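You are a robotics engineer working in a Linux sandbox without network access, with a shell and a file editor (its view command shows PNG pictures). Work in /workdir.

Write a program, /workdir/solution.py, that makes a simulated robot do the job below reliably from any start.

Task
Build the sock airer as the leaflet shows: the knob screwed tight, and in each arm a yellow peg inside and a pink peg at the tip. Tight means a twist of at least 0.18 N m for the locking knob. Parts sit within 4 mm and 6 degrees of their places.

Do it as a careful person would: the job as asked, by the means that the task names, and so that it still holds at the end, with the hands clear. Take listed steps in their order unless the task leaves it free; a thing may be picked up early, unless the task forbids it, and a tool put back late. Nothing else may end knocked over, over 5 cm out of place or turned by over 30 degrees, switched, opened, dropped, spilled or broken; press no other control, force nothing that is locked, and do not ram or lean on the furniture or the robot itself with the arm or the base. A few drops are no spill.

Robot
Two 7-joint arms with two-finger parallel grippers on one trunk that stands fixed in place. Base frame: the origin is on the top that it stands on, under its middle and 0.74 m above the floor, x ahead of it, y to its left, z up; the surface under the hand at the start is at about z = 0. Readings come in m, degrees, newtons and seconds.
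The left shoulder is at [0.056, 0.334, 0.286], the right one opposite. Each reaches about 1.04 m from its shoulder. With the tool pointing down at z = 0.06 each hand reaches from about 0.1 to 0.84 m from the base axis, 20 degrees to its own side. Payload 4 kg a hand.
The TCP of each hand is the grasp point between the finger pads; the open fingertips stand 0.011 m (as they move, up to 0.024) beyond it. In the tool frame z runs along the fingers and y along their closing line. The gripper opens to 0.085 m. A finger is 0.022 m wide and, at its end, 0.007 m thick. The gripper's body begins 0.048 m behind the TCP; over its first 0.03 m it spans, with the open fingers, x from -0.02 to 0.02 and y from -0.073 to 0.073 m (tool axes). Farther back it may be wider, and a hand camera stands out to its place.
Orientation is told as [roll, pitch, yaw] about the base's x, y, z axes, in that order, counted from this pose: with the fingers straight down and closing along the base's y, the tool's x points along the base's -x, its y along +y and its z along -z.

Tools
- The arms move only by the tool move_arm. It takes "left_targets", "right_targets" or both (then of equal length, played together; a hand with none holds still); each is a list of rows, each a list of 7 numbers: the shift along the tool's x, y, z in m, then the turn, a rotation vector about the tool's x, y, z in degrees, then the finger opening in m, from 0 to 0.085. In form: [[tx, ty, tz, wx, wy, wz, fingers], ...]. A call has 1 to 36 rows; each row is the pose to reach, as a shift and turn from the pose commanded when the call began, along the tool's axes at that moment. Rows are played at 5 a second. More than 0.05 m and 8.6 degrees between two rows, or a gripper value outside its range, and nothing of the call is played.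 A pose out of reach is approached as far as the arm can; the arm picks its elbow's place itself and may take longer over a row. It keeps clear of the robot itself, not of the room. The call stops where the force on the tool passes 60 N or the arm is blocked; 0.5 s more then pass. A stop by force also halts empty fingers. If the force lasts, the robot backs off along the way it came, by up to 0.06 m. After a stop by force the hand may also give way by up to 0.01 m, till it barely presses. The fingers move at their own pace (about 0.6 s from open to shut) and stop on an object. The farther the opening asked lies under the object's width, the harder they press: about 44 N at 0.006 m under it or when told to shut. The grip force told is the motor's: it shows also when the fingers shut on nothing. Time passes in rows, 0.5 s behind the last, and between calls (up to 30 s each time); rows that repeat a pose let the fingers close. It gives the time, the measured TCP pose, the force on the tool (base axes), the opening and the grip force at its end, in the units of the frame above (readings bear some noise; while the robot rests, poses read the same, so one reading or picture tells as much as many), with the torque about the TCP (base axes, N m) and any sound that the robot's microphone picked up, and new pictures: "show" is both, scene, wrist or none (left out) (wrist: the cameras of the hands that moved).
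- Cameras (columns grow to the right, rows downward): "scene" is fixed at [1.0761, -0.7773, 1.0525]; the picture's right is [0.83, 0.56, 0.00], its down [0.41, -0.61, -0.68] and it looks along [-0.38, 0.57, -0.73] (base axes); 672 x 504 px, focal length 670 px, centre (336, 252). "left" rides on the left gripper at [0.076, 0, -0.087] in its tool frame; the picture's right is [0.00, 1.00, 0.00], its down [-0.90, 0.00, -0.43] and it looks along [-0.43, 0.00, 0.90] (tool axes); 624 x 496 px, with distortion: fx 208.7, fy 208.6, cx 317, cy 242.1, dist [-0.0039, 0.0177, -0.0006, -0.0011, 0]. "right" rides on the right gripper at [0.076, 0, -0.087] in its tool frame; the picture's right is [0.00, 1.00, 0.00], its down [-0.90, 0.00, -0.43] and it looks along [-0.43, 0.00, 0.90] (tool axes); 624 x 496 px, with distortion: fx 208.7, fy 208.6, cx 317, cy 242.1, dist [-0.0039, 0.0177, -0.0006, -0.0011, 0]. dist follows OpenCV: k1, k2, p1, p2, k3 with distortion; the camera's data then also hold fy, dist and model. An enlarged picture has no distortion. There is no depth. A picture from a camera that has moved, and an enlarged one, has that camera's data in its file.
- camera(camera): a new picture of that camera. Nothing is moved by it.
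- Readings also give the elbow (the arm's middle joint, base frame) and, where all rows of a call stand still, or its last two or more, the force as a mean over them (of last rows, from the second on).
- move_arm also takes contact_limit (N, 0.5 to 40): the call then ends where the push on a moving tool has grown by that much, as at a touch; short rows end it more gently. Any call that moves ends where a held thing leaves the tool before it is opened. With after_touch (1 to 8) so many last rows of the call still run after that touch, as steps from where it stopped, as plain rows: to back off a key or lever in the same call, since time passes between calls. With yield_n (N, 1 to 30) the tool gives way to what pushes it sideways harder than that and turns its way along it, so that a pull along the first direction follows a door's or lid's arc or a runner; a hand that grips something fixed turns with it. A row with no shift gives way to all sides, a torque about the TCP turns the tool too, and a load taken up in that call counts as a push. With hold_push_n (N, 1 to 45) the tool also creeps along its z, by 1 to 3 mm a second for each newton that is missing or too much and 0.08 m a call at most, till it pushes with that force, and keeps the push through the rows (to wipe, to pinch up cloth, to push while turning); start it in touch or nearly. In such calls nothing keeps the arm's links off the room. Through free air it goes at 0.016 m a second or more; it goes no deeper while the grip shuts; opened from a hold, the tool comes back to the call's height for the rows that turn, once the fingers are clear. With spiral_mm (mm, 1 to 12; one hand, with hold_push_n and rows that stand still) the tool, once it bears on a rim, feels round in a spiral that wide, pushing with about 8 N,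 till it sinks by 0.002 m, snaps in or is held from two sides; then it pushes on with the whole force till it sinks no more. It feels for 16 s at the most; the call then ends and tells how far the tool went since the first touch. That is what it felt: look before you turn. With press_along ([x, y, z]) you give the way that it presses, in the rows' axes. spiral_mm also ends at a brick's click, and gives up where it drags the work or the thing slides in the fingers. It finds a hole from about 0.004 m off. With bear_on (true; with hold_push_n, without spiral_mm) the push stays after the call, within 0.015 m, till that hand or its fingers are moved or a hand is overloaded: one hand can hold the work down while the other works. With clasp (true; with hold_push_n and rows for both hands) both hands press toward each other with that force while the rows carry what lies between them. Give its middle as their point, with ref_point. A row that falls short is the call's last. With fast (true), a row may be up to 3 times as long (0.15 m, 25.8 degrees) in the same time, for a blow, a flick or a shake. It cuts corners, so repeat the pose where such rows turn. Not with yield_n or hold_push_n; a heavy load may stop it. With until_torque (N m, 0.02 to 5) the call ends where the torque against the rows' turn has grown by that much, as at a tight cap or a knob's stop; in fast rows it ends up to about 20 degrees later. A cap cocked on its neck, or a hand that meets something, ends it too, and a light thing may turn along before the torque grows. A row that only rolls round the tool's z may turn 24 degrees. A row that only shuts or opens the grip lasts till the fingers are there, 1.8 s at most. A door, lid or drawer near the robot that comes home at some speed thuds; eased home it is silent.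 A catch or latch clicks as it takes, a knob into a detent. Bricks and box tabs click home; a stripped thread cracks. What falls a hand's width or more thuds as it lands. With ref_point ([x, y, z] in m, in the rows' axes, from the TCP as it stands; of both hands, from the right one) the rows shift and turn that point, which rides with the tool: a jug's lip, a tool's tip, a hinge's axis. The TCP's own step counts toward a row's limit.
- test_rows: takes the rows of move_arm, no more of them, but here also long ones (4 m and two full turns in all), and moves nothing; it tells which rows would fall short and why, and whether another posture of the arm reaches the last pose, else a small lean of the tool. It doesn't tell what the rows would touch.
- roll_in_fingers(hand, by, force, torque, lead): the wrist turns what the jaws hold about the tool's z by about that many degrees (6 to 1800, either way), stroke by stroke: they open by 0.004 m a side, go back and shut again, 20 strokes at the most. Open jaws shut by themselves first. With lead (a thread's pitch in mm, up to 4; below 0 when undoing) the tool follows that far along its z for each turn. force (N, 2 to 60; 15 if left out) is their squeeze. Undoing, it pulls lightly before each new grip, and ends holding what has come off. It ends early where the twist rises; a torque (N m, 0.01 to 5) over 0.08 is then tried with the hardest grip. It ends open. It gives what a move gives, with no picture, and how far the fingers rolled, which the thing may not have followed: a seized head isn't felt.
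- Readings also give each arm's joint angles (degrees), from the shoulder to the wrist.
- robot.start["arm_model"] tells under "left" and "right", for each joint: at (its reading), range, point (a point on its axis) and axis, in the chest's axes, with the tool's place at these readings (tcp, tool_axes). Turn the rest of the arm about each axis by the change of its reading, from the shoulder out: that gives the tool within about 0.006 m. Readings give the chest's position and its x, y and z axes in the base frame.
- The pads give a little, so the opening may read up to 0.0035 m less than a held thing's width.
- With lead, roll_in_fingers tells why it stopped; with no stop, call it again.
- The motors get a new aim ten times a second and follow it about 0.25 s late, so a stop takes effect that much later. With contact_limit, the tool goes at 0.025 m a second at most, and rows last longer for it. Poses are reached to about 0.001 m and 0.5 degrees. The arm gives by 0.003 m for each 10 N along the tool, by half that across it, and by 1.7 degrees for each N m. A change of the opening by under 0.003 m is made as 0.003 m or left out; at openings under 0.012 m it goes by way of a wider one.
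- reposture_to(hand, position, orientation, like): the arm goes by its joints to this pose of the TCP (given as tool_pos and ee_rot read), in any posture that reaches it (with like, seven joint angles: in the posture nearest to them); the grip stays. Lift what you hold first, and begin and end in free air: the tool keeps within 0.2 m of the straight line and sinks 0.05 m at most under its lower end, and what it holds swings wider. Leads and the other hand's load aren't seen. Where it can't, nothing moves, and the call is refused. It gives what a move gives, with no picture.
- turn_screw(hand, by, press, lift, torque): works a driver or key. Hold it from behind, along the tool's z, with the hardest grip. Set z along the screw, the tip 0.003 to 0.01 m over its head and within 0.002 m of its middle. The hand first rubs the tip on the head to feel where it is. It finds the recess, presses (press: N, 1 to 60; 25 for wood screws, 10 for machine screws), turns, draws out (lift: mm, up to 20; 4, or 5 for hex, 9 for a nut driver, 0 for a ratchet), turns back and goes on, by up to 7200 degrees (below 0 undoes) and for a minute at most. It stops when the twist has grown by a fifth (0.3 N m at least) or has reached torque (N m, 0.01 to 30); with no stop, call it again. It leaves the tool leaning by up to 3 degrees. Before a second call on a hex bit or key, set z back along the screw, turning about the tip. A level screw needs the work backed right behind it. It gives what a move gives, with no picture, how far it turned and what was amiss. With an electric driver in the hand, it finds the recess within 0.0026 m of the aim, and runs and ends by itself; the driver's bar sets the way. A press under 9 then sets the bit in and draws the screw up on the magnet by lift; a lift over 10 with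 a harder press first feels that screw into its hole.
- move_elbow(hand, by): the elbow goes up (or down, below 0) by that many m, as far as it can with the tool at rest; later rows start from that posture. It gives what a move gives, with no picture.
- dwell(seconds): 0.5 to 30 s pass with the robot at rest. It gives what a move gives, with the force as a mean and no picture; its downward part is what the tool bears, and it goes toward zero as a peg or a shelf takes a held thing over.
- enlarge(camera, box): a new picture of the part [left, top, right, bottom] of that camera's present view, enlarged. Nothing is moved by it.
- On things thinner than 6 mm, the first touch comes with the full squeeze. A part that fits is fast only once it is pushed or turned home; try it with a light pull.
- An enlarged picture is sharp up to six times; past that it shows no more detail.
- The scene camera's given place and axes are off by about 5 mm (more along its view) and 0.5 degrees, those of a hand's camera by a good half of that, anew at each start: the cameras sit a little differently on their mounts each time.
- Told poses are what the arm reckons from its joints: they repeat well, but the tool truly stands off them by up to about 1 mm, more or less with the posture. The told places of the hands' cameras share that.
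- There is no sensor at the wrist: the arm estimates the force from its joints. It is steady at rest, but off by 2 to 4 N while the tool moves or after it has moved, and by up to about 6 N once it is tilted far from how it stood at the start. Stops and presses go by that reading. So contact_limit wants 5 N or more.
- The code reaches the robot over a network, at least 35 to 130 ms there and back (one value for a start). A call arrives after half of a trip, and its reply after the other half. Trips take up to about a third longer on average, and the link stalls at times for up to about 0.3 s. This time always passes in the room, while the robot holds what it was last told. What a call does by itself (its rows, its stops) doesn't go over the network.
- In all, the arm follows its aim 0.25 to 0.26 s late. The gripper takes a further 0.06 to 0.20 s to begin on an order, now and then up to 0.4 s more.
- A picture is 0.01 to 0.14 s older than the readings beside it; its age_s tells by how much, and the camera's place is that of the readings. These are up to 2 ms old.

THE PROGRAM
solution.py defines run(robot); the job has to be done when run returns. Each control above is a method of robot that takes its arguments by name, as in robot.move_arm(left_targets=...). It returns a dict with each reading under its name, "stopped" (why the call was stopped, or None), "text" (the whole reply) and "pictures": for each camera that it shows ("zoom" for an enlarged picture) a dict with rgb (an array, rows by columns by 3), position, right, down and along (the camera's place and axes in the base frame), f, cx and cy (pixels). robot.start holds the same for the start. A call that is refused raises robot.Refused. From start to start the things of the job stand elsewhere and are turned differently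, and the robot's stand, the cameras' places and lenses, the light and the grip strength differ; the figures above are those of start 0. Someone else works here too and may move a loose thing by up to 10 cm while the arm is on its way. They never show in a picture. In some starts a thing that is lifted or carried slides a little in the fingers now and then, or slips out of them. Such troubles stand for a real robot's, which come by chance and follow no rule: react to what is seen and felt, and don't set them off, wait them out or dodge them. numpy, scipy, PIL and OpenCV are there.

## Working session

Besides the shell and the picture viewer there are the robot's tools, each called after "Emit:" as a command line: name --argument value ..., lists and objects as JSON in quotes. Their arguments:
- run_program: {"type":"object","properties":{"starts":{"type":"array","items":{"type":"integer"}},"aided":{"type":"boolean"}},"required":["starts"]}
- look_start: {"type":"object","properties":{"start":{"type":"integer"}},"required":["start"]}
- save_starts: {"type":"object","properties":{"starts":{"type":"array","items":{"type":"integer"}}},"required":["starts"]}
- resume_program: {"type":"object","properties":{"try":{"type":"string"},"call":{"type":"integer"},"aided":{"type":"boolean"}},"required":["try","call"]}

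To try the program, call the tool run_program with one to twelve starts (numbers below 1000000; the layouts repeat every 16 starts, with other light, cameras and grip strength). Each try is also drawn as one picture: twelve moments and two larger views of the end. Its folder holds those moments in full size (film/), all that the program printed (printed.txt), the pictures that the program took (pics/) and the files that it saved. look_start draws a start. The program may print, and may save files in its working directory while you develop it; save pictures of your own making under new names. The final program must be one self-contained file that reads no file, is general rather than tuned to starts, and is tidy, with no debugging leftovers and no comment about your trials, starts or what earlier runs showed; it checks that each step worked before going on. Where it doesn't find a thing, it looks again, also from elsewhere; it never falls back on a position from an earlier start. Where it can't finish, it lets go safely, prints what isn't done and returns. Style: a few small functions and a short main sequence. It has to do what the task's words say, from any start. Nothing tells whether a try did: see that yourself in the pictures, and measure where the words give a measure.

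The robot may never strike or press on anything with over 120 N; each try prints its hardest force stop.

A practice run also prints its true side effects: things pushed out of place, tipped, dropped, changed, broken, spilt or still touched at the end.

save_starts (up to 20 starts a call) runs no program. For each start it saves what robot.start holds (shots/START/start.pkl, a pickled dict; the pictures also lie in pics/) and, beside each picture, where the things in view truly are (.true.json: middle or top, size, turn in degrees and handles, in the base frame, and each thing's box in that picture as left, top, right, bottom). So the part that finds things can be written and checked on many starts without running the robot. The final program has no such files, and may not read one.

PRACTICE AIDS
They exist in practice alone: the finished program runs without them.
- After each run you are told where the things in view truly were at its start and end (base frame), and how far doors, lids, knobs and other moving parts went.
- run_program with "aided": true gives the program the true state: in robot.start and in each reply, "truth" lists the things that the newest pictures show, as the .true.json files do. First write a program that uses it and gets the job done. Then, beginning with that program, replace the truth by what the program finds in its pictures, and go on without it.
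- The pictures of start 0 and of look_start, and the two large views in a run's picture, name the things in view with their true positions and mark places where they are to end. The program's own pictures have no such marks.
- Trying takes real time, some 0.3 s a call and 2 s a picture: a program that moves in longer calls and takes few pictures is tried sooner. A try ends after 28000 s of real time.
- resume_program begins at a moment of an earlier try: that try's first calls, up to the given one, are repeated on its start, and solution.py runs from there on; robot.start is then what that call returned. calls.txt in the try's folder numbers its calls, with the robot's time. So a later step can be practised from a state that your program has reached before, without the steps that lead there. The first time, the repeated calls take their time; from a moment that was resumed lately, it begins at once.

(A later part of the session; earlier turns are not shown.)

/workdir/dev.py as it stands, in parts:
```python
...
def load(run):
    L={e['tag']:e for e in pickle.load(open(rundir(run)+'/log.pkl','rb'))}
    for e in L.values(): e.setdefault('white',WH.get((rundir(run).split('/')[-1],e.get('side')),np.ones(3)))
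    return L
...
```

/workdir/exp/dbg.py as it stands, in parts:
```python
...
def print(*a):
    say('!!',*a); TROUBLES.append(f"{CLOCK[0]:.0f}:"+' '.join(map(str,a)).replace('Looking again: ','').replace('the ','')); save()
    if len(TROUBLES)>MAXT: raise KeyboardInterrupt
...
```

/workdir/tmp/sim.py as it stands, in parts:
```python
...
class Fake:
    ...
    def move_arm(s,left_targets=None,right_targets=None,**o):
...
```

View /workdir/runs/049_start195/film.png

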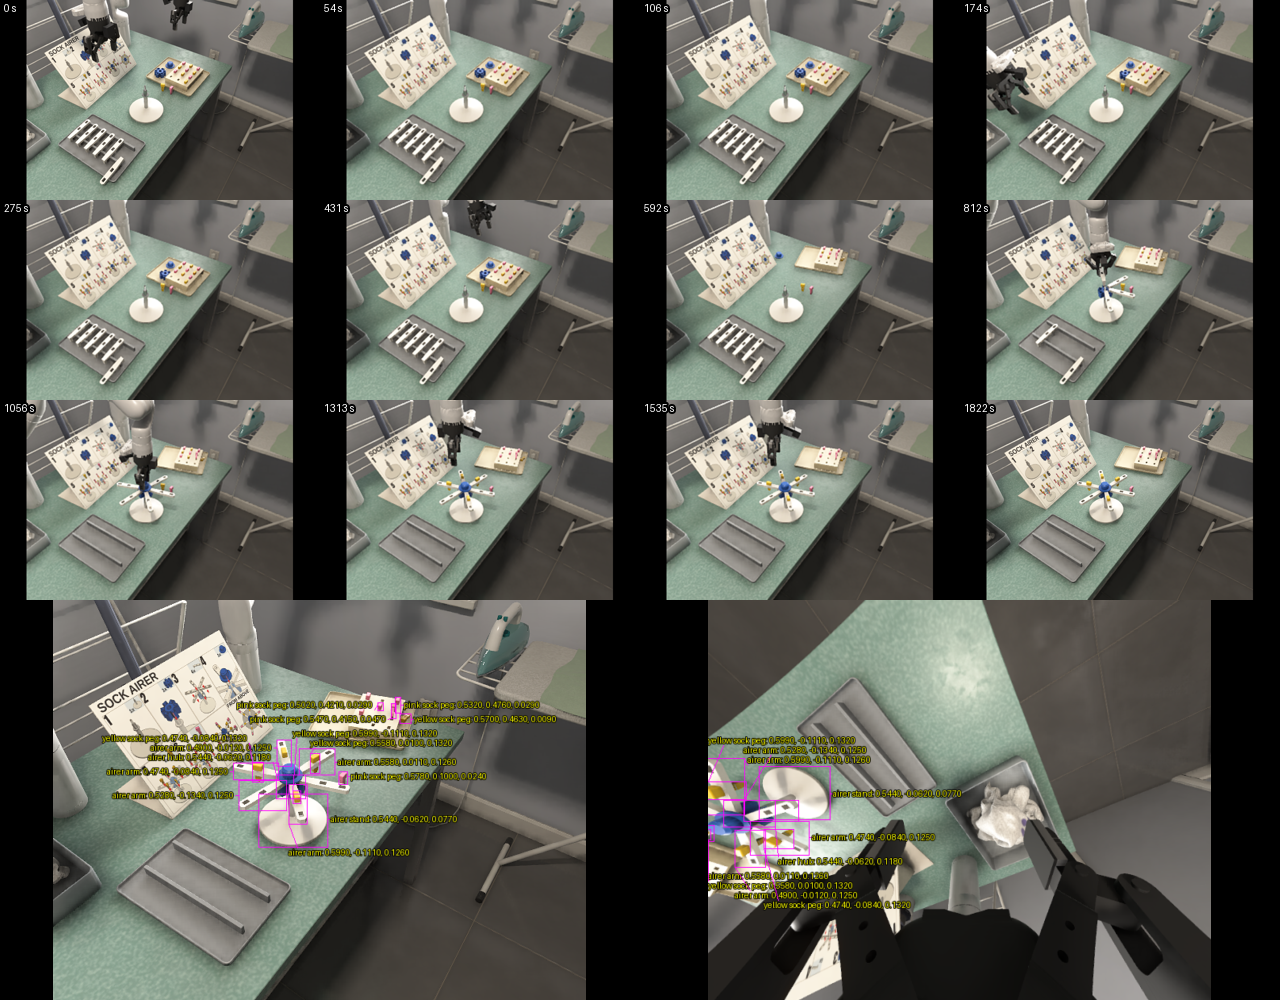

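```bash
cd /workdir && awk '$2>120 && $2<640' runs/049_start195/calls.txt | grep -v enlarge | awk '{printf "%s:%s:%s ", $1,$2,substr($4,1,4)} END{print ""}'; ls runs/049_start195/pics | head -5; ls runs/049_start195/pics | wc -l; cat mont.py | head -30; cat tmp/ends.py; python3 tmp/ends.py 049 192 196 197 198 199 200 202 204 205 206
```

```text
58:124.3:move 60:125.8:move 61:126.6:move 62:127.4:move 63:129.0:move 64:129.8:move 65:130.6:move 66:131.4:move 67:132.8:move 68:134.7:move 69:135.7:move 70:139.1:move 71:141.3:move 73:143.5:move 75:145.1:move 77:149.1:move 78:151.7:move 80:153.8:move 82:156.2:move 84:162.8:move 93:185.8:move 94:189.2:move 112:204.1:move 114:206.4:move 116:208.0:move 118:211.3:move 119:213.8:repo 120:215.6:move 122:218.6:move 124:220.2:move 126:227.7:move 135:251.7:move 136:254.7:move 154:267.9:move 156:270.1:move 158:271.6:move 160:275.0:move 161:277.6:move 163:279.8:move 165:281.4:move 167:288.3:move 176:309.9:move 177:313.1:move 195:325.9:move 197:328.9:move 199:331.2:move 201:334.7:move 202:337.4:move 204:339.5:move 206:341.1:move 208:347.8:move 217:367.9:move 218:371.3:move 236:384.4:move 238:386.5:move 240:388.1:move 242:392.2:move 243:394.7:repo 244:397.4:move 246:399.7:move 248:402.1:move 250:408.2:move 259:428.2:move 260:430.6:move 278:442.2:move 280:445.1:move 282:447.4:move 284:450.9:move 285:453.5:move 287:455.7:move 289:457.2:move 291:463.8:move 300:482.8:move 301:485.9:move 319:501.3:move 321:504.3:move 322:505.1:move 323:506.0:move 324:507.6:move 325:508.4:move 326:509.2:move 327:510.0:move 328:511.7:move 329:514.7:move 330:515.9:move 332:520.6:move 335:523.3:move 338:525.5:move 341:528.0:move 344:532.8:move 345:537.1:move 347:540.0:move 349:542.3:move 351:545.7:move 352:548.2:move 354:550.4:move 356:552.7:move 359:559.9:move 360:561.4:repo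 361:567.2:move 364:569.8:move 367:572.0:move 370:574.7:move 373:579.0:move 374:583.6:move 376:586.6:move 378:588.2:move 380:592.3:move 381:594.9:move 383:597.0:move 385:599.5:move 388:606.9:move 389:611.3:move 392:613.1:move 393:615.4:move 394:616.2:move 395:617.0:move 396:617.9:move 397:619.3:move 398:620.1:move 399:620.9:move 400:621.7:move 401:622.5:move 402:623.3:move 403:624.1:move 404:624.9:move 405:625.7:move 407:627.1:move 408:628.9:move 410:633.5:move 411:635.8:move 
000_left.json
000_left.png
000_right.json
000_right.png
000_scene.json
1198
import sys,cv2,numpy as np
# usage: mont.py out cols scale files...
out,cols,sc=sys.argv[1],int(sys.argv[2]),float(sys.argv[3])
ims=[]
for f in sys.argv[4:]:
    im=cv2.imread(f); im=cv2.resize(im,None,fx=sc,fy=sc,interpolation=cv2.INTER_AREA if sc<1 else cv2.INTER_CUBIC)
    cv2.putText(im,f.split('/')[-1][:-4],(4,14),0,0.45,(0,0,255),1); ims.append(im)
H=max(i.shape[0] for i in ims);W=max(i.shape[1] for i in ims)
rows=(len(ims)+cols-1)//cols
M=np.zeros((rows*H,cols*W,3),np.uint8)
for k,i in enumerate(ims): M[k//cols*H:k//cols*H+i.shape[0],k%cols*W:k%cols*W+i.shape[1]]=i
cv2.imwrite(out,M)
# usage: ends.py RUN starts... -> tmp/a.png: last overhead review and the airer in the last scene picture
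import glob,json,sys,cv2,numpy as np
tiles=[]
for s in sys.argv[2:]:
    d=f'runs/{sys.argv[1]}_start{s}'
    z=sorted(glob.glob(d+'/pics/*_zoom.json'),key=lambda f:int(f.split('/')[-1].split('_')[0]))
    f=next(f for f in z[::-1] if 350<json.load(open(f))['f']<600 and json.load(open(f))['position'][2]>0.33)
    a=cv2.imread(f[:-4]+'png'); a=cv2.resize(a,(400,318),interpolation=cv2.INTER_AREA)
    b=cv2.resize(cv2.imread(sorted(glob.glob(d+'/film/*'))[-1]),(400,300),interpolation=cv2.INTER_AREA)
    t=np.vstack([a,b]); cv2.putText(t,f'{s} {f.split("/")[-1][:4]} of {z[-1].split("/")[-1][:4]}',(4,16),0,0.55,(0,0,255),2); tiles.append(t)
while len(tiles)%4: tiles.append(tiles[0]*0)
cv2.imwrite('tmp/a.png',np.vstack([np.hstack(tiles[i:i+4]) for i in range(0,len(tiles),4)]))
```

View /workdir/tmp/a.png

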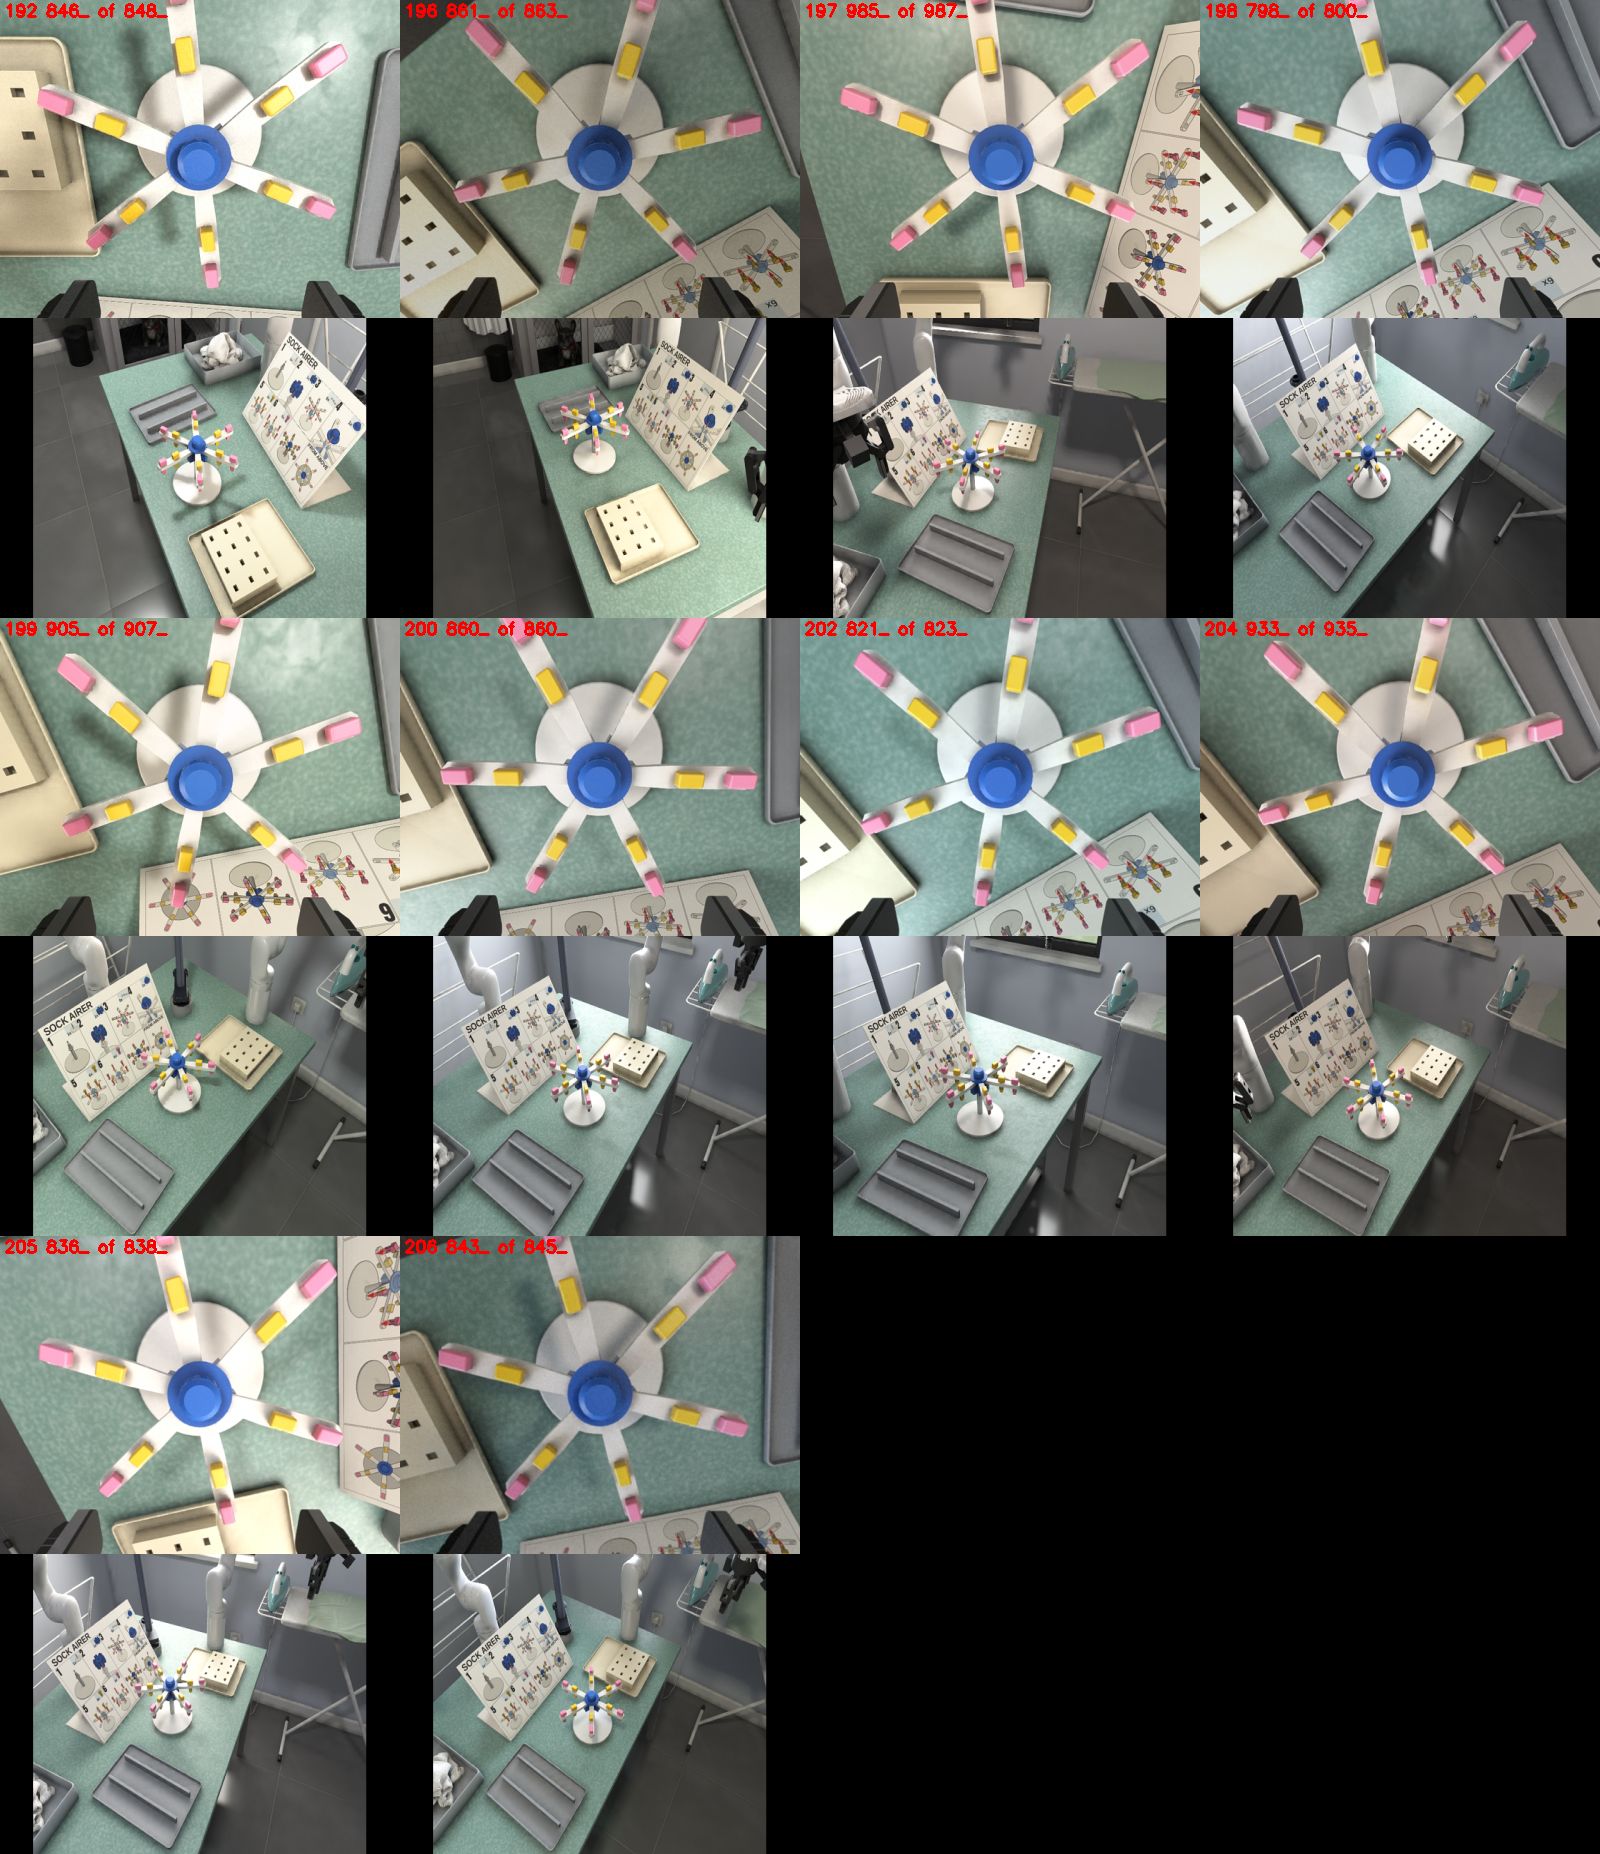

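```bash
cd /workdir && ls runs/049_start195/pics/*zoom.png | sed 's/.*\///' | sort -n | awk -F_ '{printf "%s ",$1}' | cut -c1-900; echo; python3 - <<'E'
import glob,json
d='runs/049_start195/pics/'
fs=sorted(glob.glob(d+'*.json'),key=lambda f:int(f.split('/')[-1].split('_')[0]))
print(json.load(open(fs[50])))
E
```

```text
005 007 009 014 017 020 023 025 028 032 035 037 041 042 043 044 046 047 049 050 055 056 057 058 059 061 062 063 064 065 066 067 068 069 071 072 073 075 091 093 095 099 101 103 106 107 108 109 110 111 113 114 118 119 120 121 122 123 124 125 126 127 128 130 131 132 133 134 135 137 140 142 146 149 151 153 154 155 156 158 159 160 161 165 166 167 168 169 170 172 173 174 175 176 177 178 179 180 181 182 184 186 188 192 194 196 198 199 200 201 203 204 205 206 210 211 212 213 214 215 216 217 218 219 220 221 222 223 224 225 226 228 231 233 236 238 240 243 244 245 246 247 248 249 250 254 255 256 257 258 259 260 261 262 263 264 265 266 267 268 269 270 272 274 277 281 283 285 287 288 289 291 292 293 294 295 299 300 301 302 303 304 305 306 307 308 309 310 311 312 313 314 315 317 319 321 325 327 329 331 332 333 334 335 336 337 338 342 343 344 345 346 347 348 349 350 351 352 353 354 355 356 357 358 360 

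{'position': [0.4668, -0.3472, 0.3533], 'right': [0.4995, -0.8663, -0.0073], 'down': [-0.8619, -0.4978, 0.0959], 'along': [-0.0866, -0.0417, -0.9953], 'f': 1024.7, 'cx': 250.1, 'cy': 599.5, 'age_s': 0.048}
```

```bash
cd /workdir && P=runs/049_start195/pics; ls $P | grep -v json | sort -n | sed -n '40,100p;355,395p' | tr '\n' ' '; python3 mont.py tmp/b.png 4 0.62 $P/0{58,59,61,75,91,93}_zoom.png $P/1{11,13,14,37}_zoom.png  $P/{358,360}_zoom.png
```

```text
073_zoom.png 075_zoom.png 091_zoom.png 093_zoom.png 095_zoom.png 099_zoom.png 101_zoom.png 103_zoom.png 106_zoom.png 107_zoom.png 108_zoom.png 109_zoom.png 110_zoom.png 111_zoom.png 113_zoom.png 114_zoom.png 118_zoom.png 119_zoom.png 120_zoom.png 121_zoom.png 122_zoom.png 123_zoom.png 124_zoom.png 125_zoom.png 126_zoom.png 127_zoom.png 128_zoom.png 130_zoom.png 131_zoom.png 132_zoom.png 133_zoom.png 134_zoom.png 135_zoom.png 137_zoom.png 140_zoom.png 142_zoom.png 146_zoom.png 149_zoom.png 151_zoom.png 153_zoom.png 154_zoom.png 155_zoom.png 156_zoom.png 158_zoom.png 159_zoom.png 160_zoom.png 161_zoom.png 165_zoom.png 166_zoom.png 167_zoom.png 168_zoom.png 169_zoom.png 170_zoom.png 172_zoom.png 173_zoom.png 174_zoom.png 175_zoom.png 176_zoom.png 177_zoom.png 178_zoom.png 179_zoom.png 847_zoom.png 848_zoom.png 864_zoom.png 867_zoom.png 869_zoom.png 871_zoom.png 873_zoom.png 876_zoom.png 878_zoom.png 880_zoom.png 883_zoom.png 886_zoom.png 887_zoom.png 888_zoom.png 889_zoom.png 890_zoom.png 891_zoom.png 892_zoom.png 893_zoom.png 894_zoom.png 895_zoom.png 897_zoom.png 898_zoom.png 899_zoom.png 901_zoom.png 903_zoom.png 905_zoom.png 908_zoom.png 910_zoom.png 912_zoom.png 914_zoom.png 917_zoom.png 918_zoom.png 919_zoom.png 920_zoom.png 921_zoom.png 922_zoom.png 923_zoom.png 924_zoom.png 925_zoom.png 926_zoom.png 
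```

View /workdir/tmp/b.png

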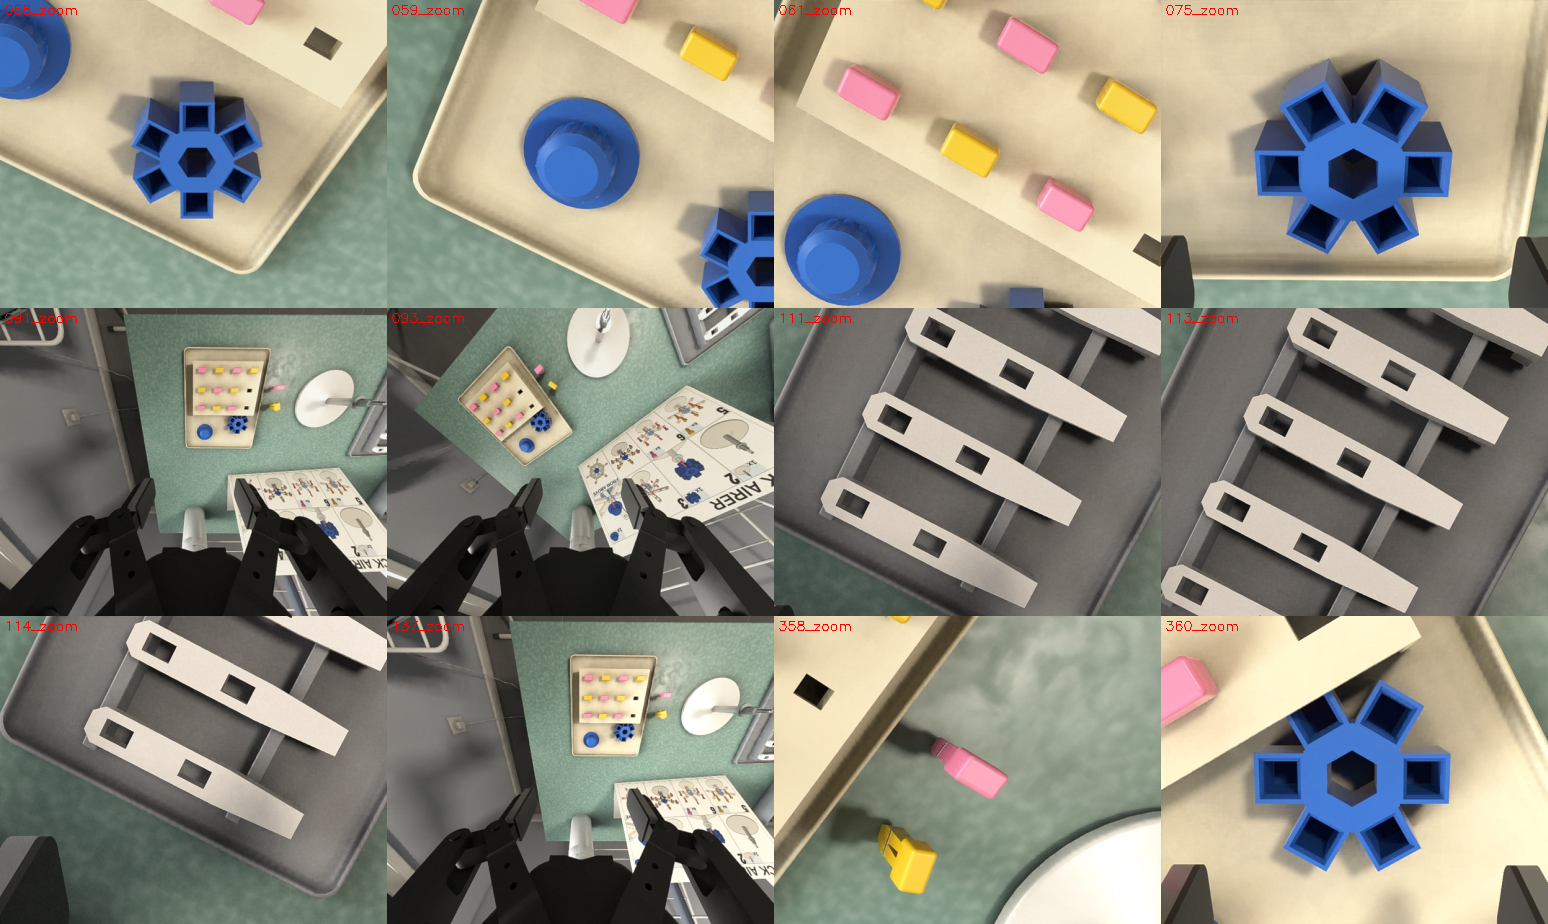

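```bash
cd /workdir && P=runs/049_start195/pics; L=$(ls $P | grep png | sort -n | awk -F_ '$1>=360 && $1<=425' | head -16 | sed "s#^#$P/#"); python3 mont.py tmp/b.png 4 0.62 $L; cat src/60_plan.py
```

```text
# ---------------------------------------------------------------- planning grips

HOVER, TIGHTEST, ROOMY = 0.06, 0.7 * MM, 4 * MM
Fingers = namedtuple("Fingers", "cost opening")
Pickup = namedtuple("Pickup", "cost part hand grasp opening away onward")
Delivery = namedtuple("Delivery", "cost seat spin opening short")
Handover = namedtuple("Handover", "cost grasp opening release place")
Spot = namedtuple("Spot", "cost T")


def cheapest(bounds, option_at):
    """The cheapest option that holds up, given an array of lower bounds on the options' costs."""
    best = None
    for flat in np.argsort(bounds, axis=None):
        index = np.unravel_index(flat, bounds.shape)
        if bounds[index] >= (best.cost if best else np.inf):
            break
        option = option_at(*index)
        if option and (best is None or option.cost < best.cost):
            best = option
    return best


@lru_cache(maxsize=None)
def sound(kind, index):
    """Whether in one of a kind's grasps nothing but the pads touches the part."""
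    grasp = kind.grasps[index]
    return clearance(Body(gripper(grasp.width + 2), pose(Z) @ grasp.T), [Body(kind.solid, pose(Z))], MM) > 0.2 * MM


def finger_room(T, width, part, others, spares=(14, 9, 5)):
    """The opening at which the fingers best get to a grip on a part and away again, if there is one."""
    def least(opening, bodies, distances):
        return min(clearance(Body(gripper(min(opening, OPEN)), back(T, d)), bodies, ROOMY) for d in distances)

    shut, way, options = least(width, others, [0]), (0, 0.008, 0.018, 0.035, HOVER), []
    for spare in spares if shut > TIGHTEST else ():
        room = min(shut, least(width + spare, others, way))
        if room > TIGHTEST and least(width + spare, [part], way[1:4]) > TIGHTEST:
            options.append(Fingers(3 * ramp(-room, -ROOMY, -TIGHTEST) + ramp(-spare, -14, -5) ** 2 * 2, width + spare))
            if room == shut:
                break
    return min(options, default=None)


def exits(part, others):
    """The shifts after which a part can rise freely: none or, where something is over it, a little up and then aside."""
    def room(shift, body):
        return separation(part.at(shifted(part.T, shift)), [body], ROOMY)

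    def keeps(body, shifts, distance):
        return all(room(shift, body) > min(distance, 1.3 * distance) - 0.5 * MM for shift in shifts)

    def free(lift, aside, margin):
        sliding, rising = np.linspace(lift, aside, 4), np.linspace(aside + Z * 0.004, aside + Z * 0.052, 9)
        return all(keeps(body, sliding, min(resting, 0)) and keeps(body, rising, min(max(resting, raised), margin))
                   for body, resting, raised in near)

    near = [(body, room(0 * Z, body), room(Z * 0.004, body)) for body in others if separation(part, [body], 0.07) < 0.07]
    ways = [(Z * lift, turn(Z, way) @ (reach, 0, lift))
            for reach, lift in itertools.product((0.016, 0.032), (0.0015, 0.011)) for way in range(0, 360, 45)]
    for margin in (ROOMY, MM):
        if free(0 * Z, 0 * Z, margin):
            return [(0 * Z, 0 * Z)]
        if found := list(itertools.islice((way for way in ways if free(*way, margin)), 4)):
            return found
    return []


def way_out(T, width, part, shifts, others):
    """The poses by which a gripped part comes free: through one of its exits, up, and back. None if it is stuck."""
    hold = inverse(T) @ part.T
    for (lift, aside), rise in itertools.product(shifts, (0.04, 0.012)):
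        rising = [shifted(T, aside + Z * rise * share) for share in (0, 0.15, 0.4, 1)]
        drawing = [back(rising[-1], HOVER * share) for share in (0.15, 0.4, 0.7, 1)]
        if (all(clearance(part.at(P @ hold), others, ROOMY) > TIGHTEST for P in drawing)
                and all(clearance(Body(gripper(width), P), others, ROOMY) > TIGHTEST for P in rising + drawing)):
            return [shifted(T, lift), rising[0], rising[-1], drawing[-1]]
    return None


def turning_cost(T, poses):
    """A small cost for how far the tool has to turn from a pose to each of some others."""
    return np.arccos(np.clip((np.einsum("ij,nij->n", T[:3, :3], poses[:, :3, :3]) - 1) / 2, -1, 1)) / 6


def failure_cost(T, poses):
    """A cost for gripping near a pose at which a grip has failed, and more for gripping in the same way."""
    distance = np.linalg.norm(poses[:, :3, 3] - T[:3, 3], axis=1)
    alike = (poses[:, :3, 2] @ T[:3, 2] > 0.98) & (np.abs(poses[:, :3, 1] @ T[:3, 1]) > 0.95)
    return 1.0 * (distance < 0.03) + 3.0 * (alike & (distance < 0.015))


class Planner:
    """Chooses how parts of one kind get from where they lie to the free seats, the farthest seat first."""

    def __init__(self, room, kind):
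        self.room, self.kind = room, kind
        source = np.mean([part.middle for part in room.lying(kind)] or [room.stand.middle], axis=0)
        shoulder = min((hand.kinematics.shoulder for hand in room.hands), key=lambda s: np.linalg.norm(s - source))
        seats = sorted(room.free_seats(kind), key=lambda seat: -np.linalg.norm(seat.T[:3, 3] - shoulder))
        self.targets = [(seat, spin, 0.8 * rank) for rank, seat in enumerate(seats) for spin in kind.spins]
        self.deliveries = {}

    def delivery_bounds(self, hand, grips):
        """For tool poses in the part's frame, a lower bound on the cost of bringing it to each target."""
        return np.array([hand.kinematics.strain(seat.T @ spin @ grips) + rank for seat, spin, rank in self.targets]).T

    def delivery_to(self, hand, part, grip, width, seat, spin, cost=0.0):
        """How a part held in a grip goes into a seat: all the way or, a peg, nearly so."""
        others = self.room.obstacles(hand, part)
        for short in self.kind.shorts:
            placed = part.at(shifted(seat.T @ spin, Z * short))
            T = placed.T @ grip
            fingers = finger_room(T, width, placed, others)
            if (fingers and all(clearance(Body(gripper(width), shifted(T, Z * z)), others, ROOMY) > TIGHTEST for z in (0.015, 0.035))
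                    and hand.reaches([shifted(T, Z * 0.07), T, back(T, HOVER)], others)):
                return Delivery(cost + fingers.cost + 300 * (short - self.kind.shorts[0]), seat, spin, fingers.opening, short)
        return None

    def delivery(self, hand, part, grip, width):
        """The best way into any seat for a part held in a grip, if there is one."""
        bounds = self.delivery_bounds(hand, grip[None])[0]
        return cheapest(bounds, lambda i: self.delivery_to(hand, part, grip, width, *self.targets[i][:2], bounds[i]))

    def grasp_delivery(self, hand, part, index):
        if (hand, index) not in self.deliveries:
            grasp = self.kind.grasps[index]
            self.deliveries[hand, index] = self.delivery(hand, part, grasp.T, grasp.width)
        return self.deliveries[hand, index]

    def meeting(self, giver, part, given, taken):
        """A pose of the part high over the table at which both hands reach their grips on it."""
        apart = unit(taken[:3, 2] - given[:3, 2])
        between = unit(np.cross(apart, np.cross(taken[:3, 2] + given[:3, 2] + 0.01 * given[:3, 0], apart)))
        across = Y * np.sign(giver.kinematics.shoulder[1])
        R = np.c_[across, -Z, np.cross(across, -Z)] @ np.array([apart, between, np.cross(apart, between)])
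        things = self.room.besides(part)
        for pitch, x, yaw, z in itertools.product((0, -30, 30, -60, 60), (0.5, 0.42), (0, -25, 25), (0.27, 0.36)):
            place = pose((x, 0, z), turn(Z, yaw) @ turn(Y, pitch) @ R) @ pose(-(given[:3, 3] + taken[:3, 3]) / 2)
            bodies = []
            for hand, T in ((giver, place @ given), (giver.other, place @ taken)):
                q = next(hand.postures([T, back(T, HOVER)], things + bodies), None)
                if q is None or clearance(Body(gripper(OPEN), T), things, 0.04) < 0.03:
                    break
                bodies += [*hand.limbs(q), Body(gripper(OPEN), T)]
            else:
                return place
        return None

    def handover(self, giver, part, given, width):
        """How the other hand takes over a part that is held in a grip, in a way that suits a seat."""
        def option_at(index):
            grasp, aloft = self.kind.grasps[index], part.at(pose(Z))
            G, T = aloft.T @ given, aloft.T @ grasp.T
            taking = sound(self.kind, index) and finger_room(T, grasp.width, aloft, [Body(gripper(width), G)], (20, 14))
            giving = taking and finger_room(G, width, aloft, [Body(gripper(grasp.width), T)], (14, 9))
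            delivery = giving and self.grasp_delivery(giver.other, part, index)
            place = self.meeting(giver, part, given, grasp.T) if delivery else None
            if place is not None:
                return Handover(grasp.cost + taking.cost + giving.cost + delivery.cost, grasp, taking.opening, giving.opening, place)
            return None

        grips, costs = self.kind.grasp_table
        bounds = costs + self.delivery_bounds(giver.other, grips).min(axis=1)
        crowded = (grips[:, :3, 2] @ given[:3, 2] > 0.6) | (np.linalg.norm(grips[:, :3, 3] - given[:3, 3], axis=1) < 0.02)
        bounds[crowded] = np.inf
        bounds[bounds > np.sort(bounds)[min(250, len(bounds) - 1)]] = np.inf
        return cheapest(bounds + 0.7, option_at)

    def pickup(self, parts, stay=None):
        """The best grip on any of the parts or, if none leads onward to a seat, one that at least gets a part out.

        Stay is a hand that hovers over one and should go on from there.
        """
        grips, costs = self.kind.grasp_table
        hands = self.room.hands
        reaching = np.array([[costs + hand.kinematics.strain(part.T @ grips) + 0.5 * (hand is not self.room.busy)
                              + turning_cost(hand.T, part.T @ grips) * (40 if hand is stay else 1) + 4 * (stay is hand.other)
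                              + sum(failure_cost(T, part.T @ grips) for T in self.room.failed_grips)
                              for hand in hands] for part in parts])

        @lru_cache(maxsize=None)
        def exits_of(part):
            return exits(part, self.room.besides(part))

        @lru_cache(maxsize=None)
        def lifting(p, h, g):
            part, hand, grasp = parts[p], hands[h], self.kind.grasps[g]
            T, others = part.T @ grasp.T, self.room.obstacles(hand, part)
            fingers = exits_of(part) and sound(self.kind, g) and finger_room(T, grasp.width, part, others)
            away = fingers and way_out(T, grasp.width, part, exits_of(part), others)
            if away and hand.reaches([back(T, HOVER), T, away[-1]], others):
                return Pickup(reaching[p, h, g] + fingers.cost, part, hand, grasp, fingers.opening, away, False)
            return None

        def direct(p, h, g):
            onward = lifting(p, h, g) and self.grasp_delivery(hands[h], parts[p], g)
            return onward and lifting(p, h, g)._replace(cost=lifting(p, h, g).cost + onward.cost, onward=True)

        def passed(p, h, g):
            grasp = self.kind.grasps[g]
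            if not lifting(p, h, g) or (p, h, grasp.family) in tried:
                return None
            tried.add((p, h, grasp.family))
            onward = self.handover(hands[h], parts[p], grasp.T, grasp.width)
            return onward and lifting(p, h, g)._replace(cost=lifting(p, h, g).cost + onward.cost + 4, onward=True)

        tried = set()
        best = cheapest(reaching + [self.delivery_bounds(hand, grips).min(axis=1) for hand in hands], direct)
        if best is None or best.cost > 9:
            bounds = reaching + 7
            other = cheapest(np.where(bounds < (best.cost if best else np.inf), bounds, np.inf), passed)
            best = min(filter(None, (best, other)), key=lambda option: option.cost, default=None)
        return best or cheapest(reaching, lifting)
```

View /workdir/tmp/b.png

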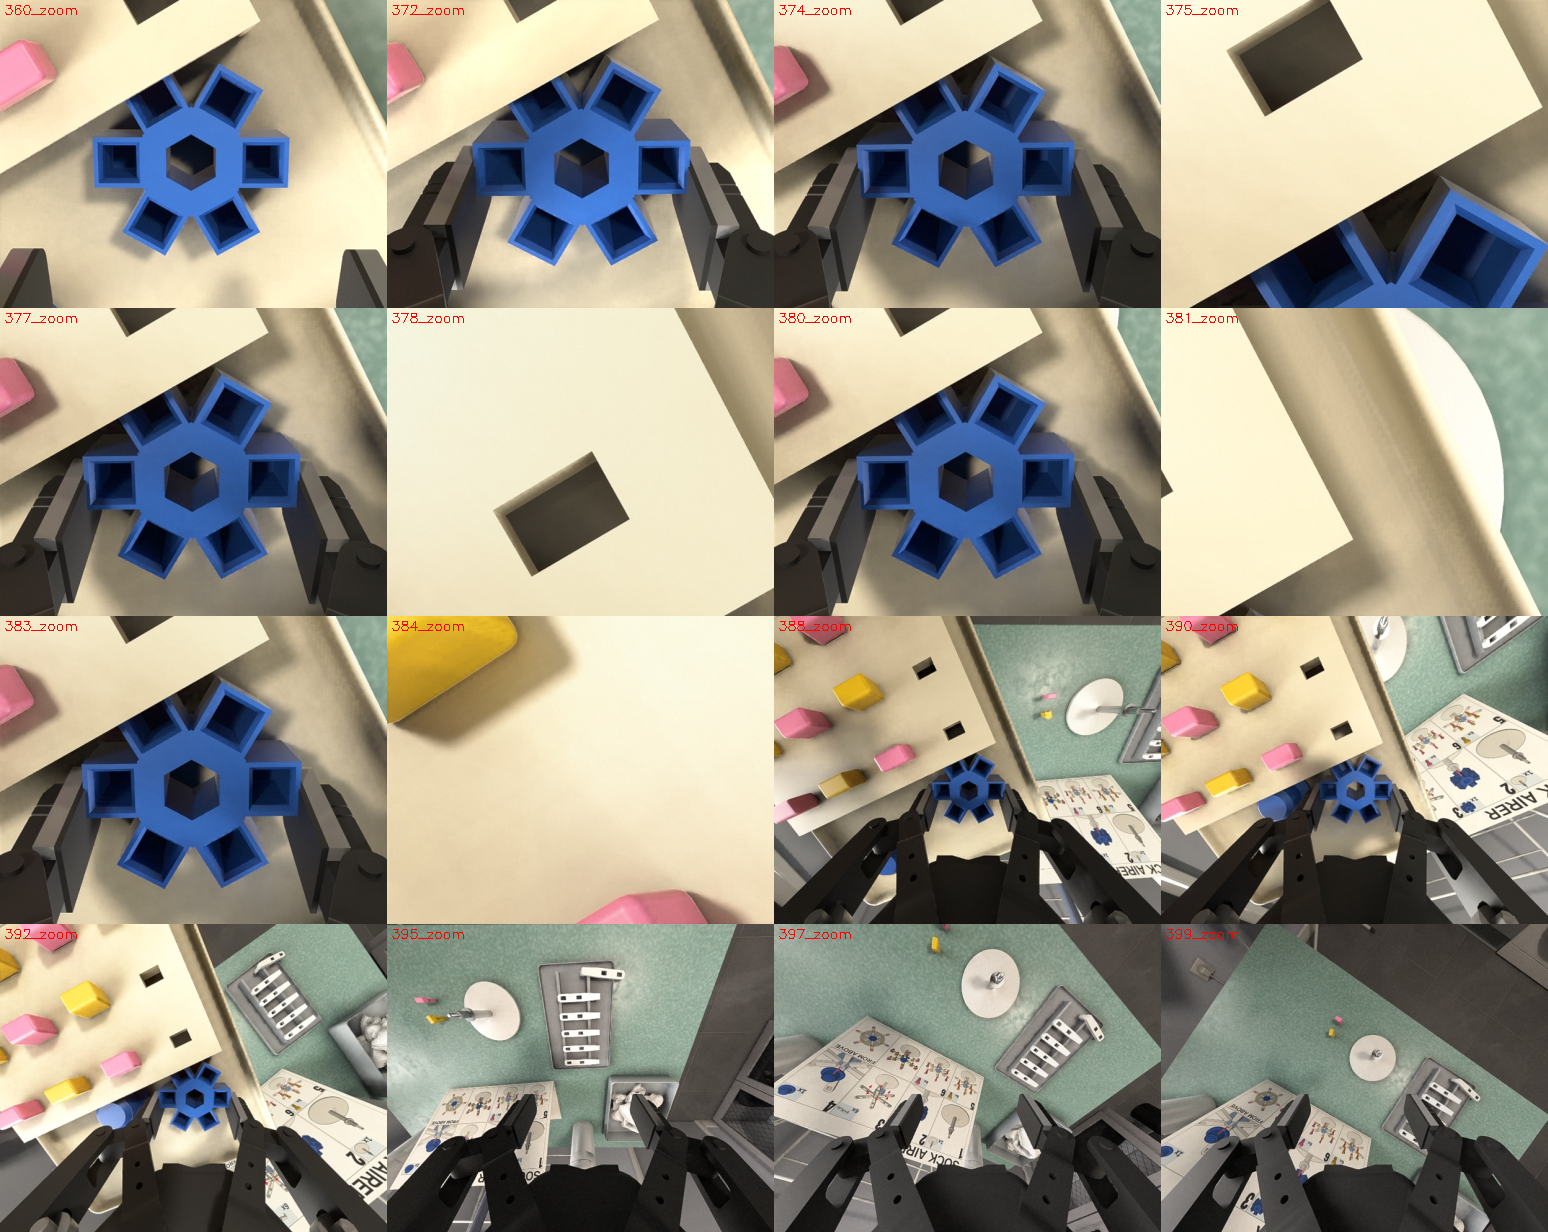

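```bash
cd /workdir && cat > solution.py <<'E'
import cv2
def run(robot):
    def tell(tag):
        r = robot.camera(camera="left")
        cv2.imwrite(f"probe_{tag}.png", r["pictures"]["left"]["rgb"][..., ::-1])
        print(tag, r["time"], r.get("left_tool_pos"), r.get("left_opening"), [t for t in r["truth"] if "hub" in str(t) or "knob" in str(t)])
    print(robot.start["text"][:600])
    tell("before")
    r = robot.move_arm(left_targets=[[0, 0, 0, 0, 0, 0, 0]] * 2)
    print(r["text"][:600])
    tell("shut")
E
sed -n 1,200p src/40_hand.py
```

```text
# ---------------------------------------------------------------- hands

OPEN, LOW = 85, 0.22
CAMERA = pose((0.076, 0, -0.087), np.c_[Y, unit([-0.903, 0, -0.43]), unit([-0.43, 0, 0.903])])


class Trouble(Exception):
    """A step did not go as planned."""


class Slipped(Trouble):
    """The fingers have shut on nothing where they held a part."""


def back(T, distance):
    """The tool pose drawn back along the fingers."""
    return shifted(T, -distance * T[:3, 2])


def straight(A, B, step=0.045):
    """Rows on the straight way from pose A to pose B, without A."""
    length, angle = gap(A, B)
    count = max(1, int(np.ceil(max(length / step, angle / 8.2))))
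    return [nudged(A, difference(B, A) * k / count) for k in range(1, count + 1)]


def through(poses):
    """Rows on straight ways from the first pose through the others."""
    return [T for A, B in zip(poses, poses[1:]) if not np.allclose(A, B) for T in straight(A, B)]


def swings(A, B):
    """Two ways from pose A to pose B that turn about the vertical, one each way round."""
    D = B[:3, :3] @ A[:3, :3].T
    yaw = np.degrees(np.arctan2(D[1, 0] - D[0, 1], D[0, 0] + D[1, 1]))
    rest = difference(pose(B[:3, 3], turn(Z, -yaw) @ B[:3, :3]), A)
    for angle in np.radians([yaw, yaw - np.copysign(360, yaw)]):
        count = 1 + int(max(np.linalg.norm(rest[:3]) / 0.04, np.hypot(angle, np.linalg.norm(rest[3:])) / 0.135))
        yield [nudged(nudged(A, rest * s), np.r_[0, 0, 0, 0, 0, angle * s]) for s in np.linspace(0, 1, count + 1)]


class Hand:
    """One arm with its gripper and its camera. Openings are in mm."""

    def __init__(self, robot, readings, side):
        self.robot, self.readings, self.side = robot, readings, side
        self.kinematics, self.lens = Kinematics(robot.start, side), robot.start["pictures"][side]
        self.column = Body(COLUMN, pose(self.kinematics.shoulder * [1, 1, 0]))
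        self.mount, self.white, self.calibrated = np.eye(4), np.ones(3), False
        self.asked, self.held, self.hold, self.other, self.descent = OPEN, None, None, None, []

    def call(self, control, **arguments):
        reply = getattr(self.robot, control)(**arguments)
        self.readings.update(reply)
        if self.held:
            self.held.T = self.T @ self.hold
        return reply

    def read(self, name):
        return np.array(self.readings[f"{self.side}_{name}"], float)

    @property
    def T(self):
        return pose(self.read("tool_pos"), Rotation.from_euler("xyz", self.read("ee_rot"), True).as_matrix() @ DOWN)

    @property
    def opening(self):
        return int(np.clip(round(float(self.read("opening")) / MM), 0, OPEN))

    @property
    def posture(self):
        return self.read("joint angles")

    @property
    def force(self):
        return self.read("wrist_force")

    def limbs(self, q):
        """The forearm and the upper arm in a posture."""
        joints = self.kinematics.forward(q[None])[1][0]
        shoulder, elbow, wrist = self.kinematics.shoulder, joints[3], joints[5]
        return [Body(FOREARM, pointing(elbow, wrist - elbow)), Body(UPPER_ARM, pointing(shoulder, elbow - shoulder))]

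    @property
    def bodies(self):
        return [Body(gripper(self.opening), self.T), *self.limbs(self.posture), self.column]

    def lookout(self, inward=-30, pitch=0):
        """A high pose ahead of the shoulder, turned toward the other hand by so many degrees."""
        ahead = turn(Z, inward if self.side == "right" else -inward)
        return pose(self.column.T[:3, 3] + ahead @ [0.42 + pitch / 500, 0, 0.36], ahead @ turn(Z, 180) @ DOWN @ turn(Y, pitch))

    @cached_property
    def parked_posture(self):
        return next(self.postures([self.lookout()], ()))

    @cached_property
    def parked_bodies(self):
        return [Body(gripper(OPEN), self.lookout()), *self.limbs(self.parked_posture), self.column]

    def take(self, part):
        """From now on the part rides with the tool, where it is now."""
        self.held, self.hold = part, inverse(self.T) @ part.T

    def play(self, poses, opening=None, **options):
        """Moves through the poses; gives the reason if the robot stopped on the way."""
        self.asked = self.asked if opening is None else min(opening, OPEN)
        for first in range(0, len(poses), 36):
            rows = [[*map(float, np.r_[D[:3, 3], np.degrees(rotvec(D[:3, :3]))]), self.asked * MM]
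                    for D in inverse(self.T) @ np.array(poses[first:first + 36])]
            stopped = self.call("move_arm", **{f"{self.side}_targets": rows}, **options)["stopped"]
            if self.held and self.opening < 4:
                raise Slipped("the part slipped out of the fingers")
            if stopped:
                return stopped
        return None

    def line(self, T, step=0.045, **options):
        return self.play(straight(self.T, T, step), **options)

    def trim(self, T):
        """Goes to a pose nearby and takes out the small error that a move leaves."""
        for _ in range(3):
            length, angle = gap(T, self.T)
            if length < 0.35 * MM and angle < 0.3:
                break
            self.line(T)

    def fingers(self, opening):
        self.play([self.T], opening)

    def limb_room(self, q, obstacles, limit):
        return min(clearance(limb, [body for body in obstacles if body is not self.column], limit) for limb in self.limbs(q))

    def tool_room(self, T, obstacles, limit):
        """How far the gripper and what it holds keep from the obstacles at a pose."""
        moving = [Body(gripper(max(self.opening, self.asked)), T)] + ([self.held.at(T @ self.hold)] if self.held else [])
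        return min(clearance(body, [*obstacles, self.column], limit) for body in moving)

    def postures(self, poses, obstacles):
        """Postures that reach the first pose and go on to the others with the limbs clear, the easiest first."""
        swivels = np.array([0.0, -20, 20, -40, 40, -65, 65])
        goals = np.repeat(np.array(poses)[:, None], len(swivels), axis=1)
        chain = [self.kinematics.solve(goals[0], swivels)]
        for T in goals[1:]:
            chain.append(self.kinematics.settle(chain[-1], T, 4))
        margin = np.min([self.kinematics.margin(q, T) for q, T in zip(chain, goals)], axis=0)
        for i in np.argsort(np.abs(swivels) / 4 - np.minimum(margin, 20))[:4]:
            if margin[i] > 5 and all(self.limb_room(q[i], obstacles, 0.02) > 0.015 for q in chain):
                yield chain[0][i]

    def reaches(self, poses, obstacles):
        return next(self.postures(poses, obstacles), None) is not None

    def routes(self, start, goal):
        """Rows from pose to pose, over the things on the table or else direct, with the wrist kept in reach."""
        ends = self.kinematics.stretch(np.array([start, goal]))
        for lead, height in itertools.product((0, 0.1), (0.23, 0.32, 0.42, 0.0)):
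            first, last = (back(T, lead * (T[2, 3] < LOW - 0.02)) for T in (start, goal))
            for swing in swings(*(shifted(T, Z * max(0, height - T[2, 3])) for T in (first, last))):
                way = [start]
                for T in (first, *self.kinematics.within(np.array(swing), min(0.3, *ends), max(0.69, *ends)), last):
                    if min(np.dot(gap(T, end), (1, MM)) for end in (way[-1], goal)) > 0.002:
                        way.append(T)
                yield through([*way, goal]) or [goal]

    def passable(self, start, posture, rows, obstacles, onward=()):
        """Whether on these rows from a pose and posture the joints stay in range and nothing is touched."""
        poses, postures = rows + through([rows[-1], *onward]), [posture]
        for T in poses:
            postures.append(self.kinematics.settle(postures[-1][None], T[None], 2)[0])
        margins = self.kinematics.margin(np.array(postures), np.array([start, *poses]))
        if margins[1:].min() < min(3, margins[0] - 1) or np.abs(np.diff(postures, axis=0)).max() > 30:
            return False
        here, there = (self.tool_room(T, obstacles, 0.012) - 0.002 for T in (start, rows[-1]))
        limbs_need = self.limb_room(posture, obstacles, 0.004) - 0.002
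        return (all(self.tool_room(T, obstacles, 0.012) > min(here, max(there, 0)) for T in rows)
                and all(self.limb_room(q, obstacles, 0.004) > limbs_need for q in postures[1:]))

    def route(self, start, posture, goal, obstacles, onward=()):
        return next((rows for rows in self.routes(start, goal) if self.passable(start, posture, rows, obstacles, onward)), None)

    def travel(self, goal, things, opening=None, onward=()):
        """Goes to a pose in free air, in a posture from which the onward poses can be reached."""
        obstacles = [thing for thing in things if thing is not self.held] + self.other.bodies
        self.asked = self.asked if opening is None or self.held else min(opening, OPEN)
        rows = self.route(self.T, self.posture, goal, obstacles, onward) or self.change_posture(goal, obstacles, onward)
        for T in rows or ():
            self.descent = [T] if T[2, 3] > LOW else [*self.descent, T]
        if not rows or self.play(rows) or gap(self.T, goal)[0] > 0.01:
            raise Trouble(f"the {self.side} hand found no way to its goal")

    def high(self, T, far=0.66):
        """The pose raised well over the table, with the wrist at most so far from the shoulder."""
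        return self.kinematics.within(shifted(T, Z * max(0, 0.36 - T[2, 3]))[None], 0.33, far)[0]

    def rise(self, obstacles):
        """Goes high over the table, if need be after a step aside, or else gently back the way that it came down."""
        asides = [self.T] + [shifted(self.T, turn(Z, way) @ (0.08, 0, 0)) for way in range(0, 360, 45)]
        ways = (straight(self.T, T, 0.02) + rows for T in asides for rows in self.routes(T, self.high(T)))
```

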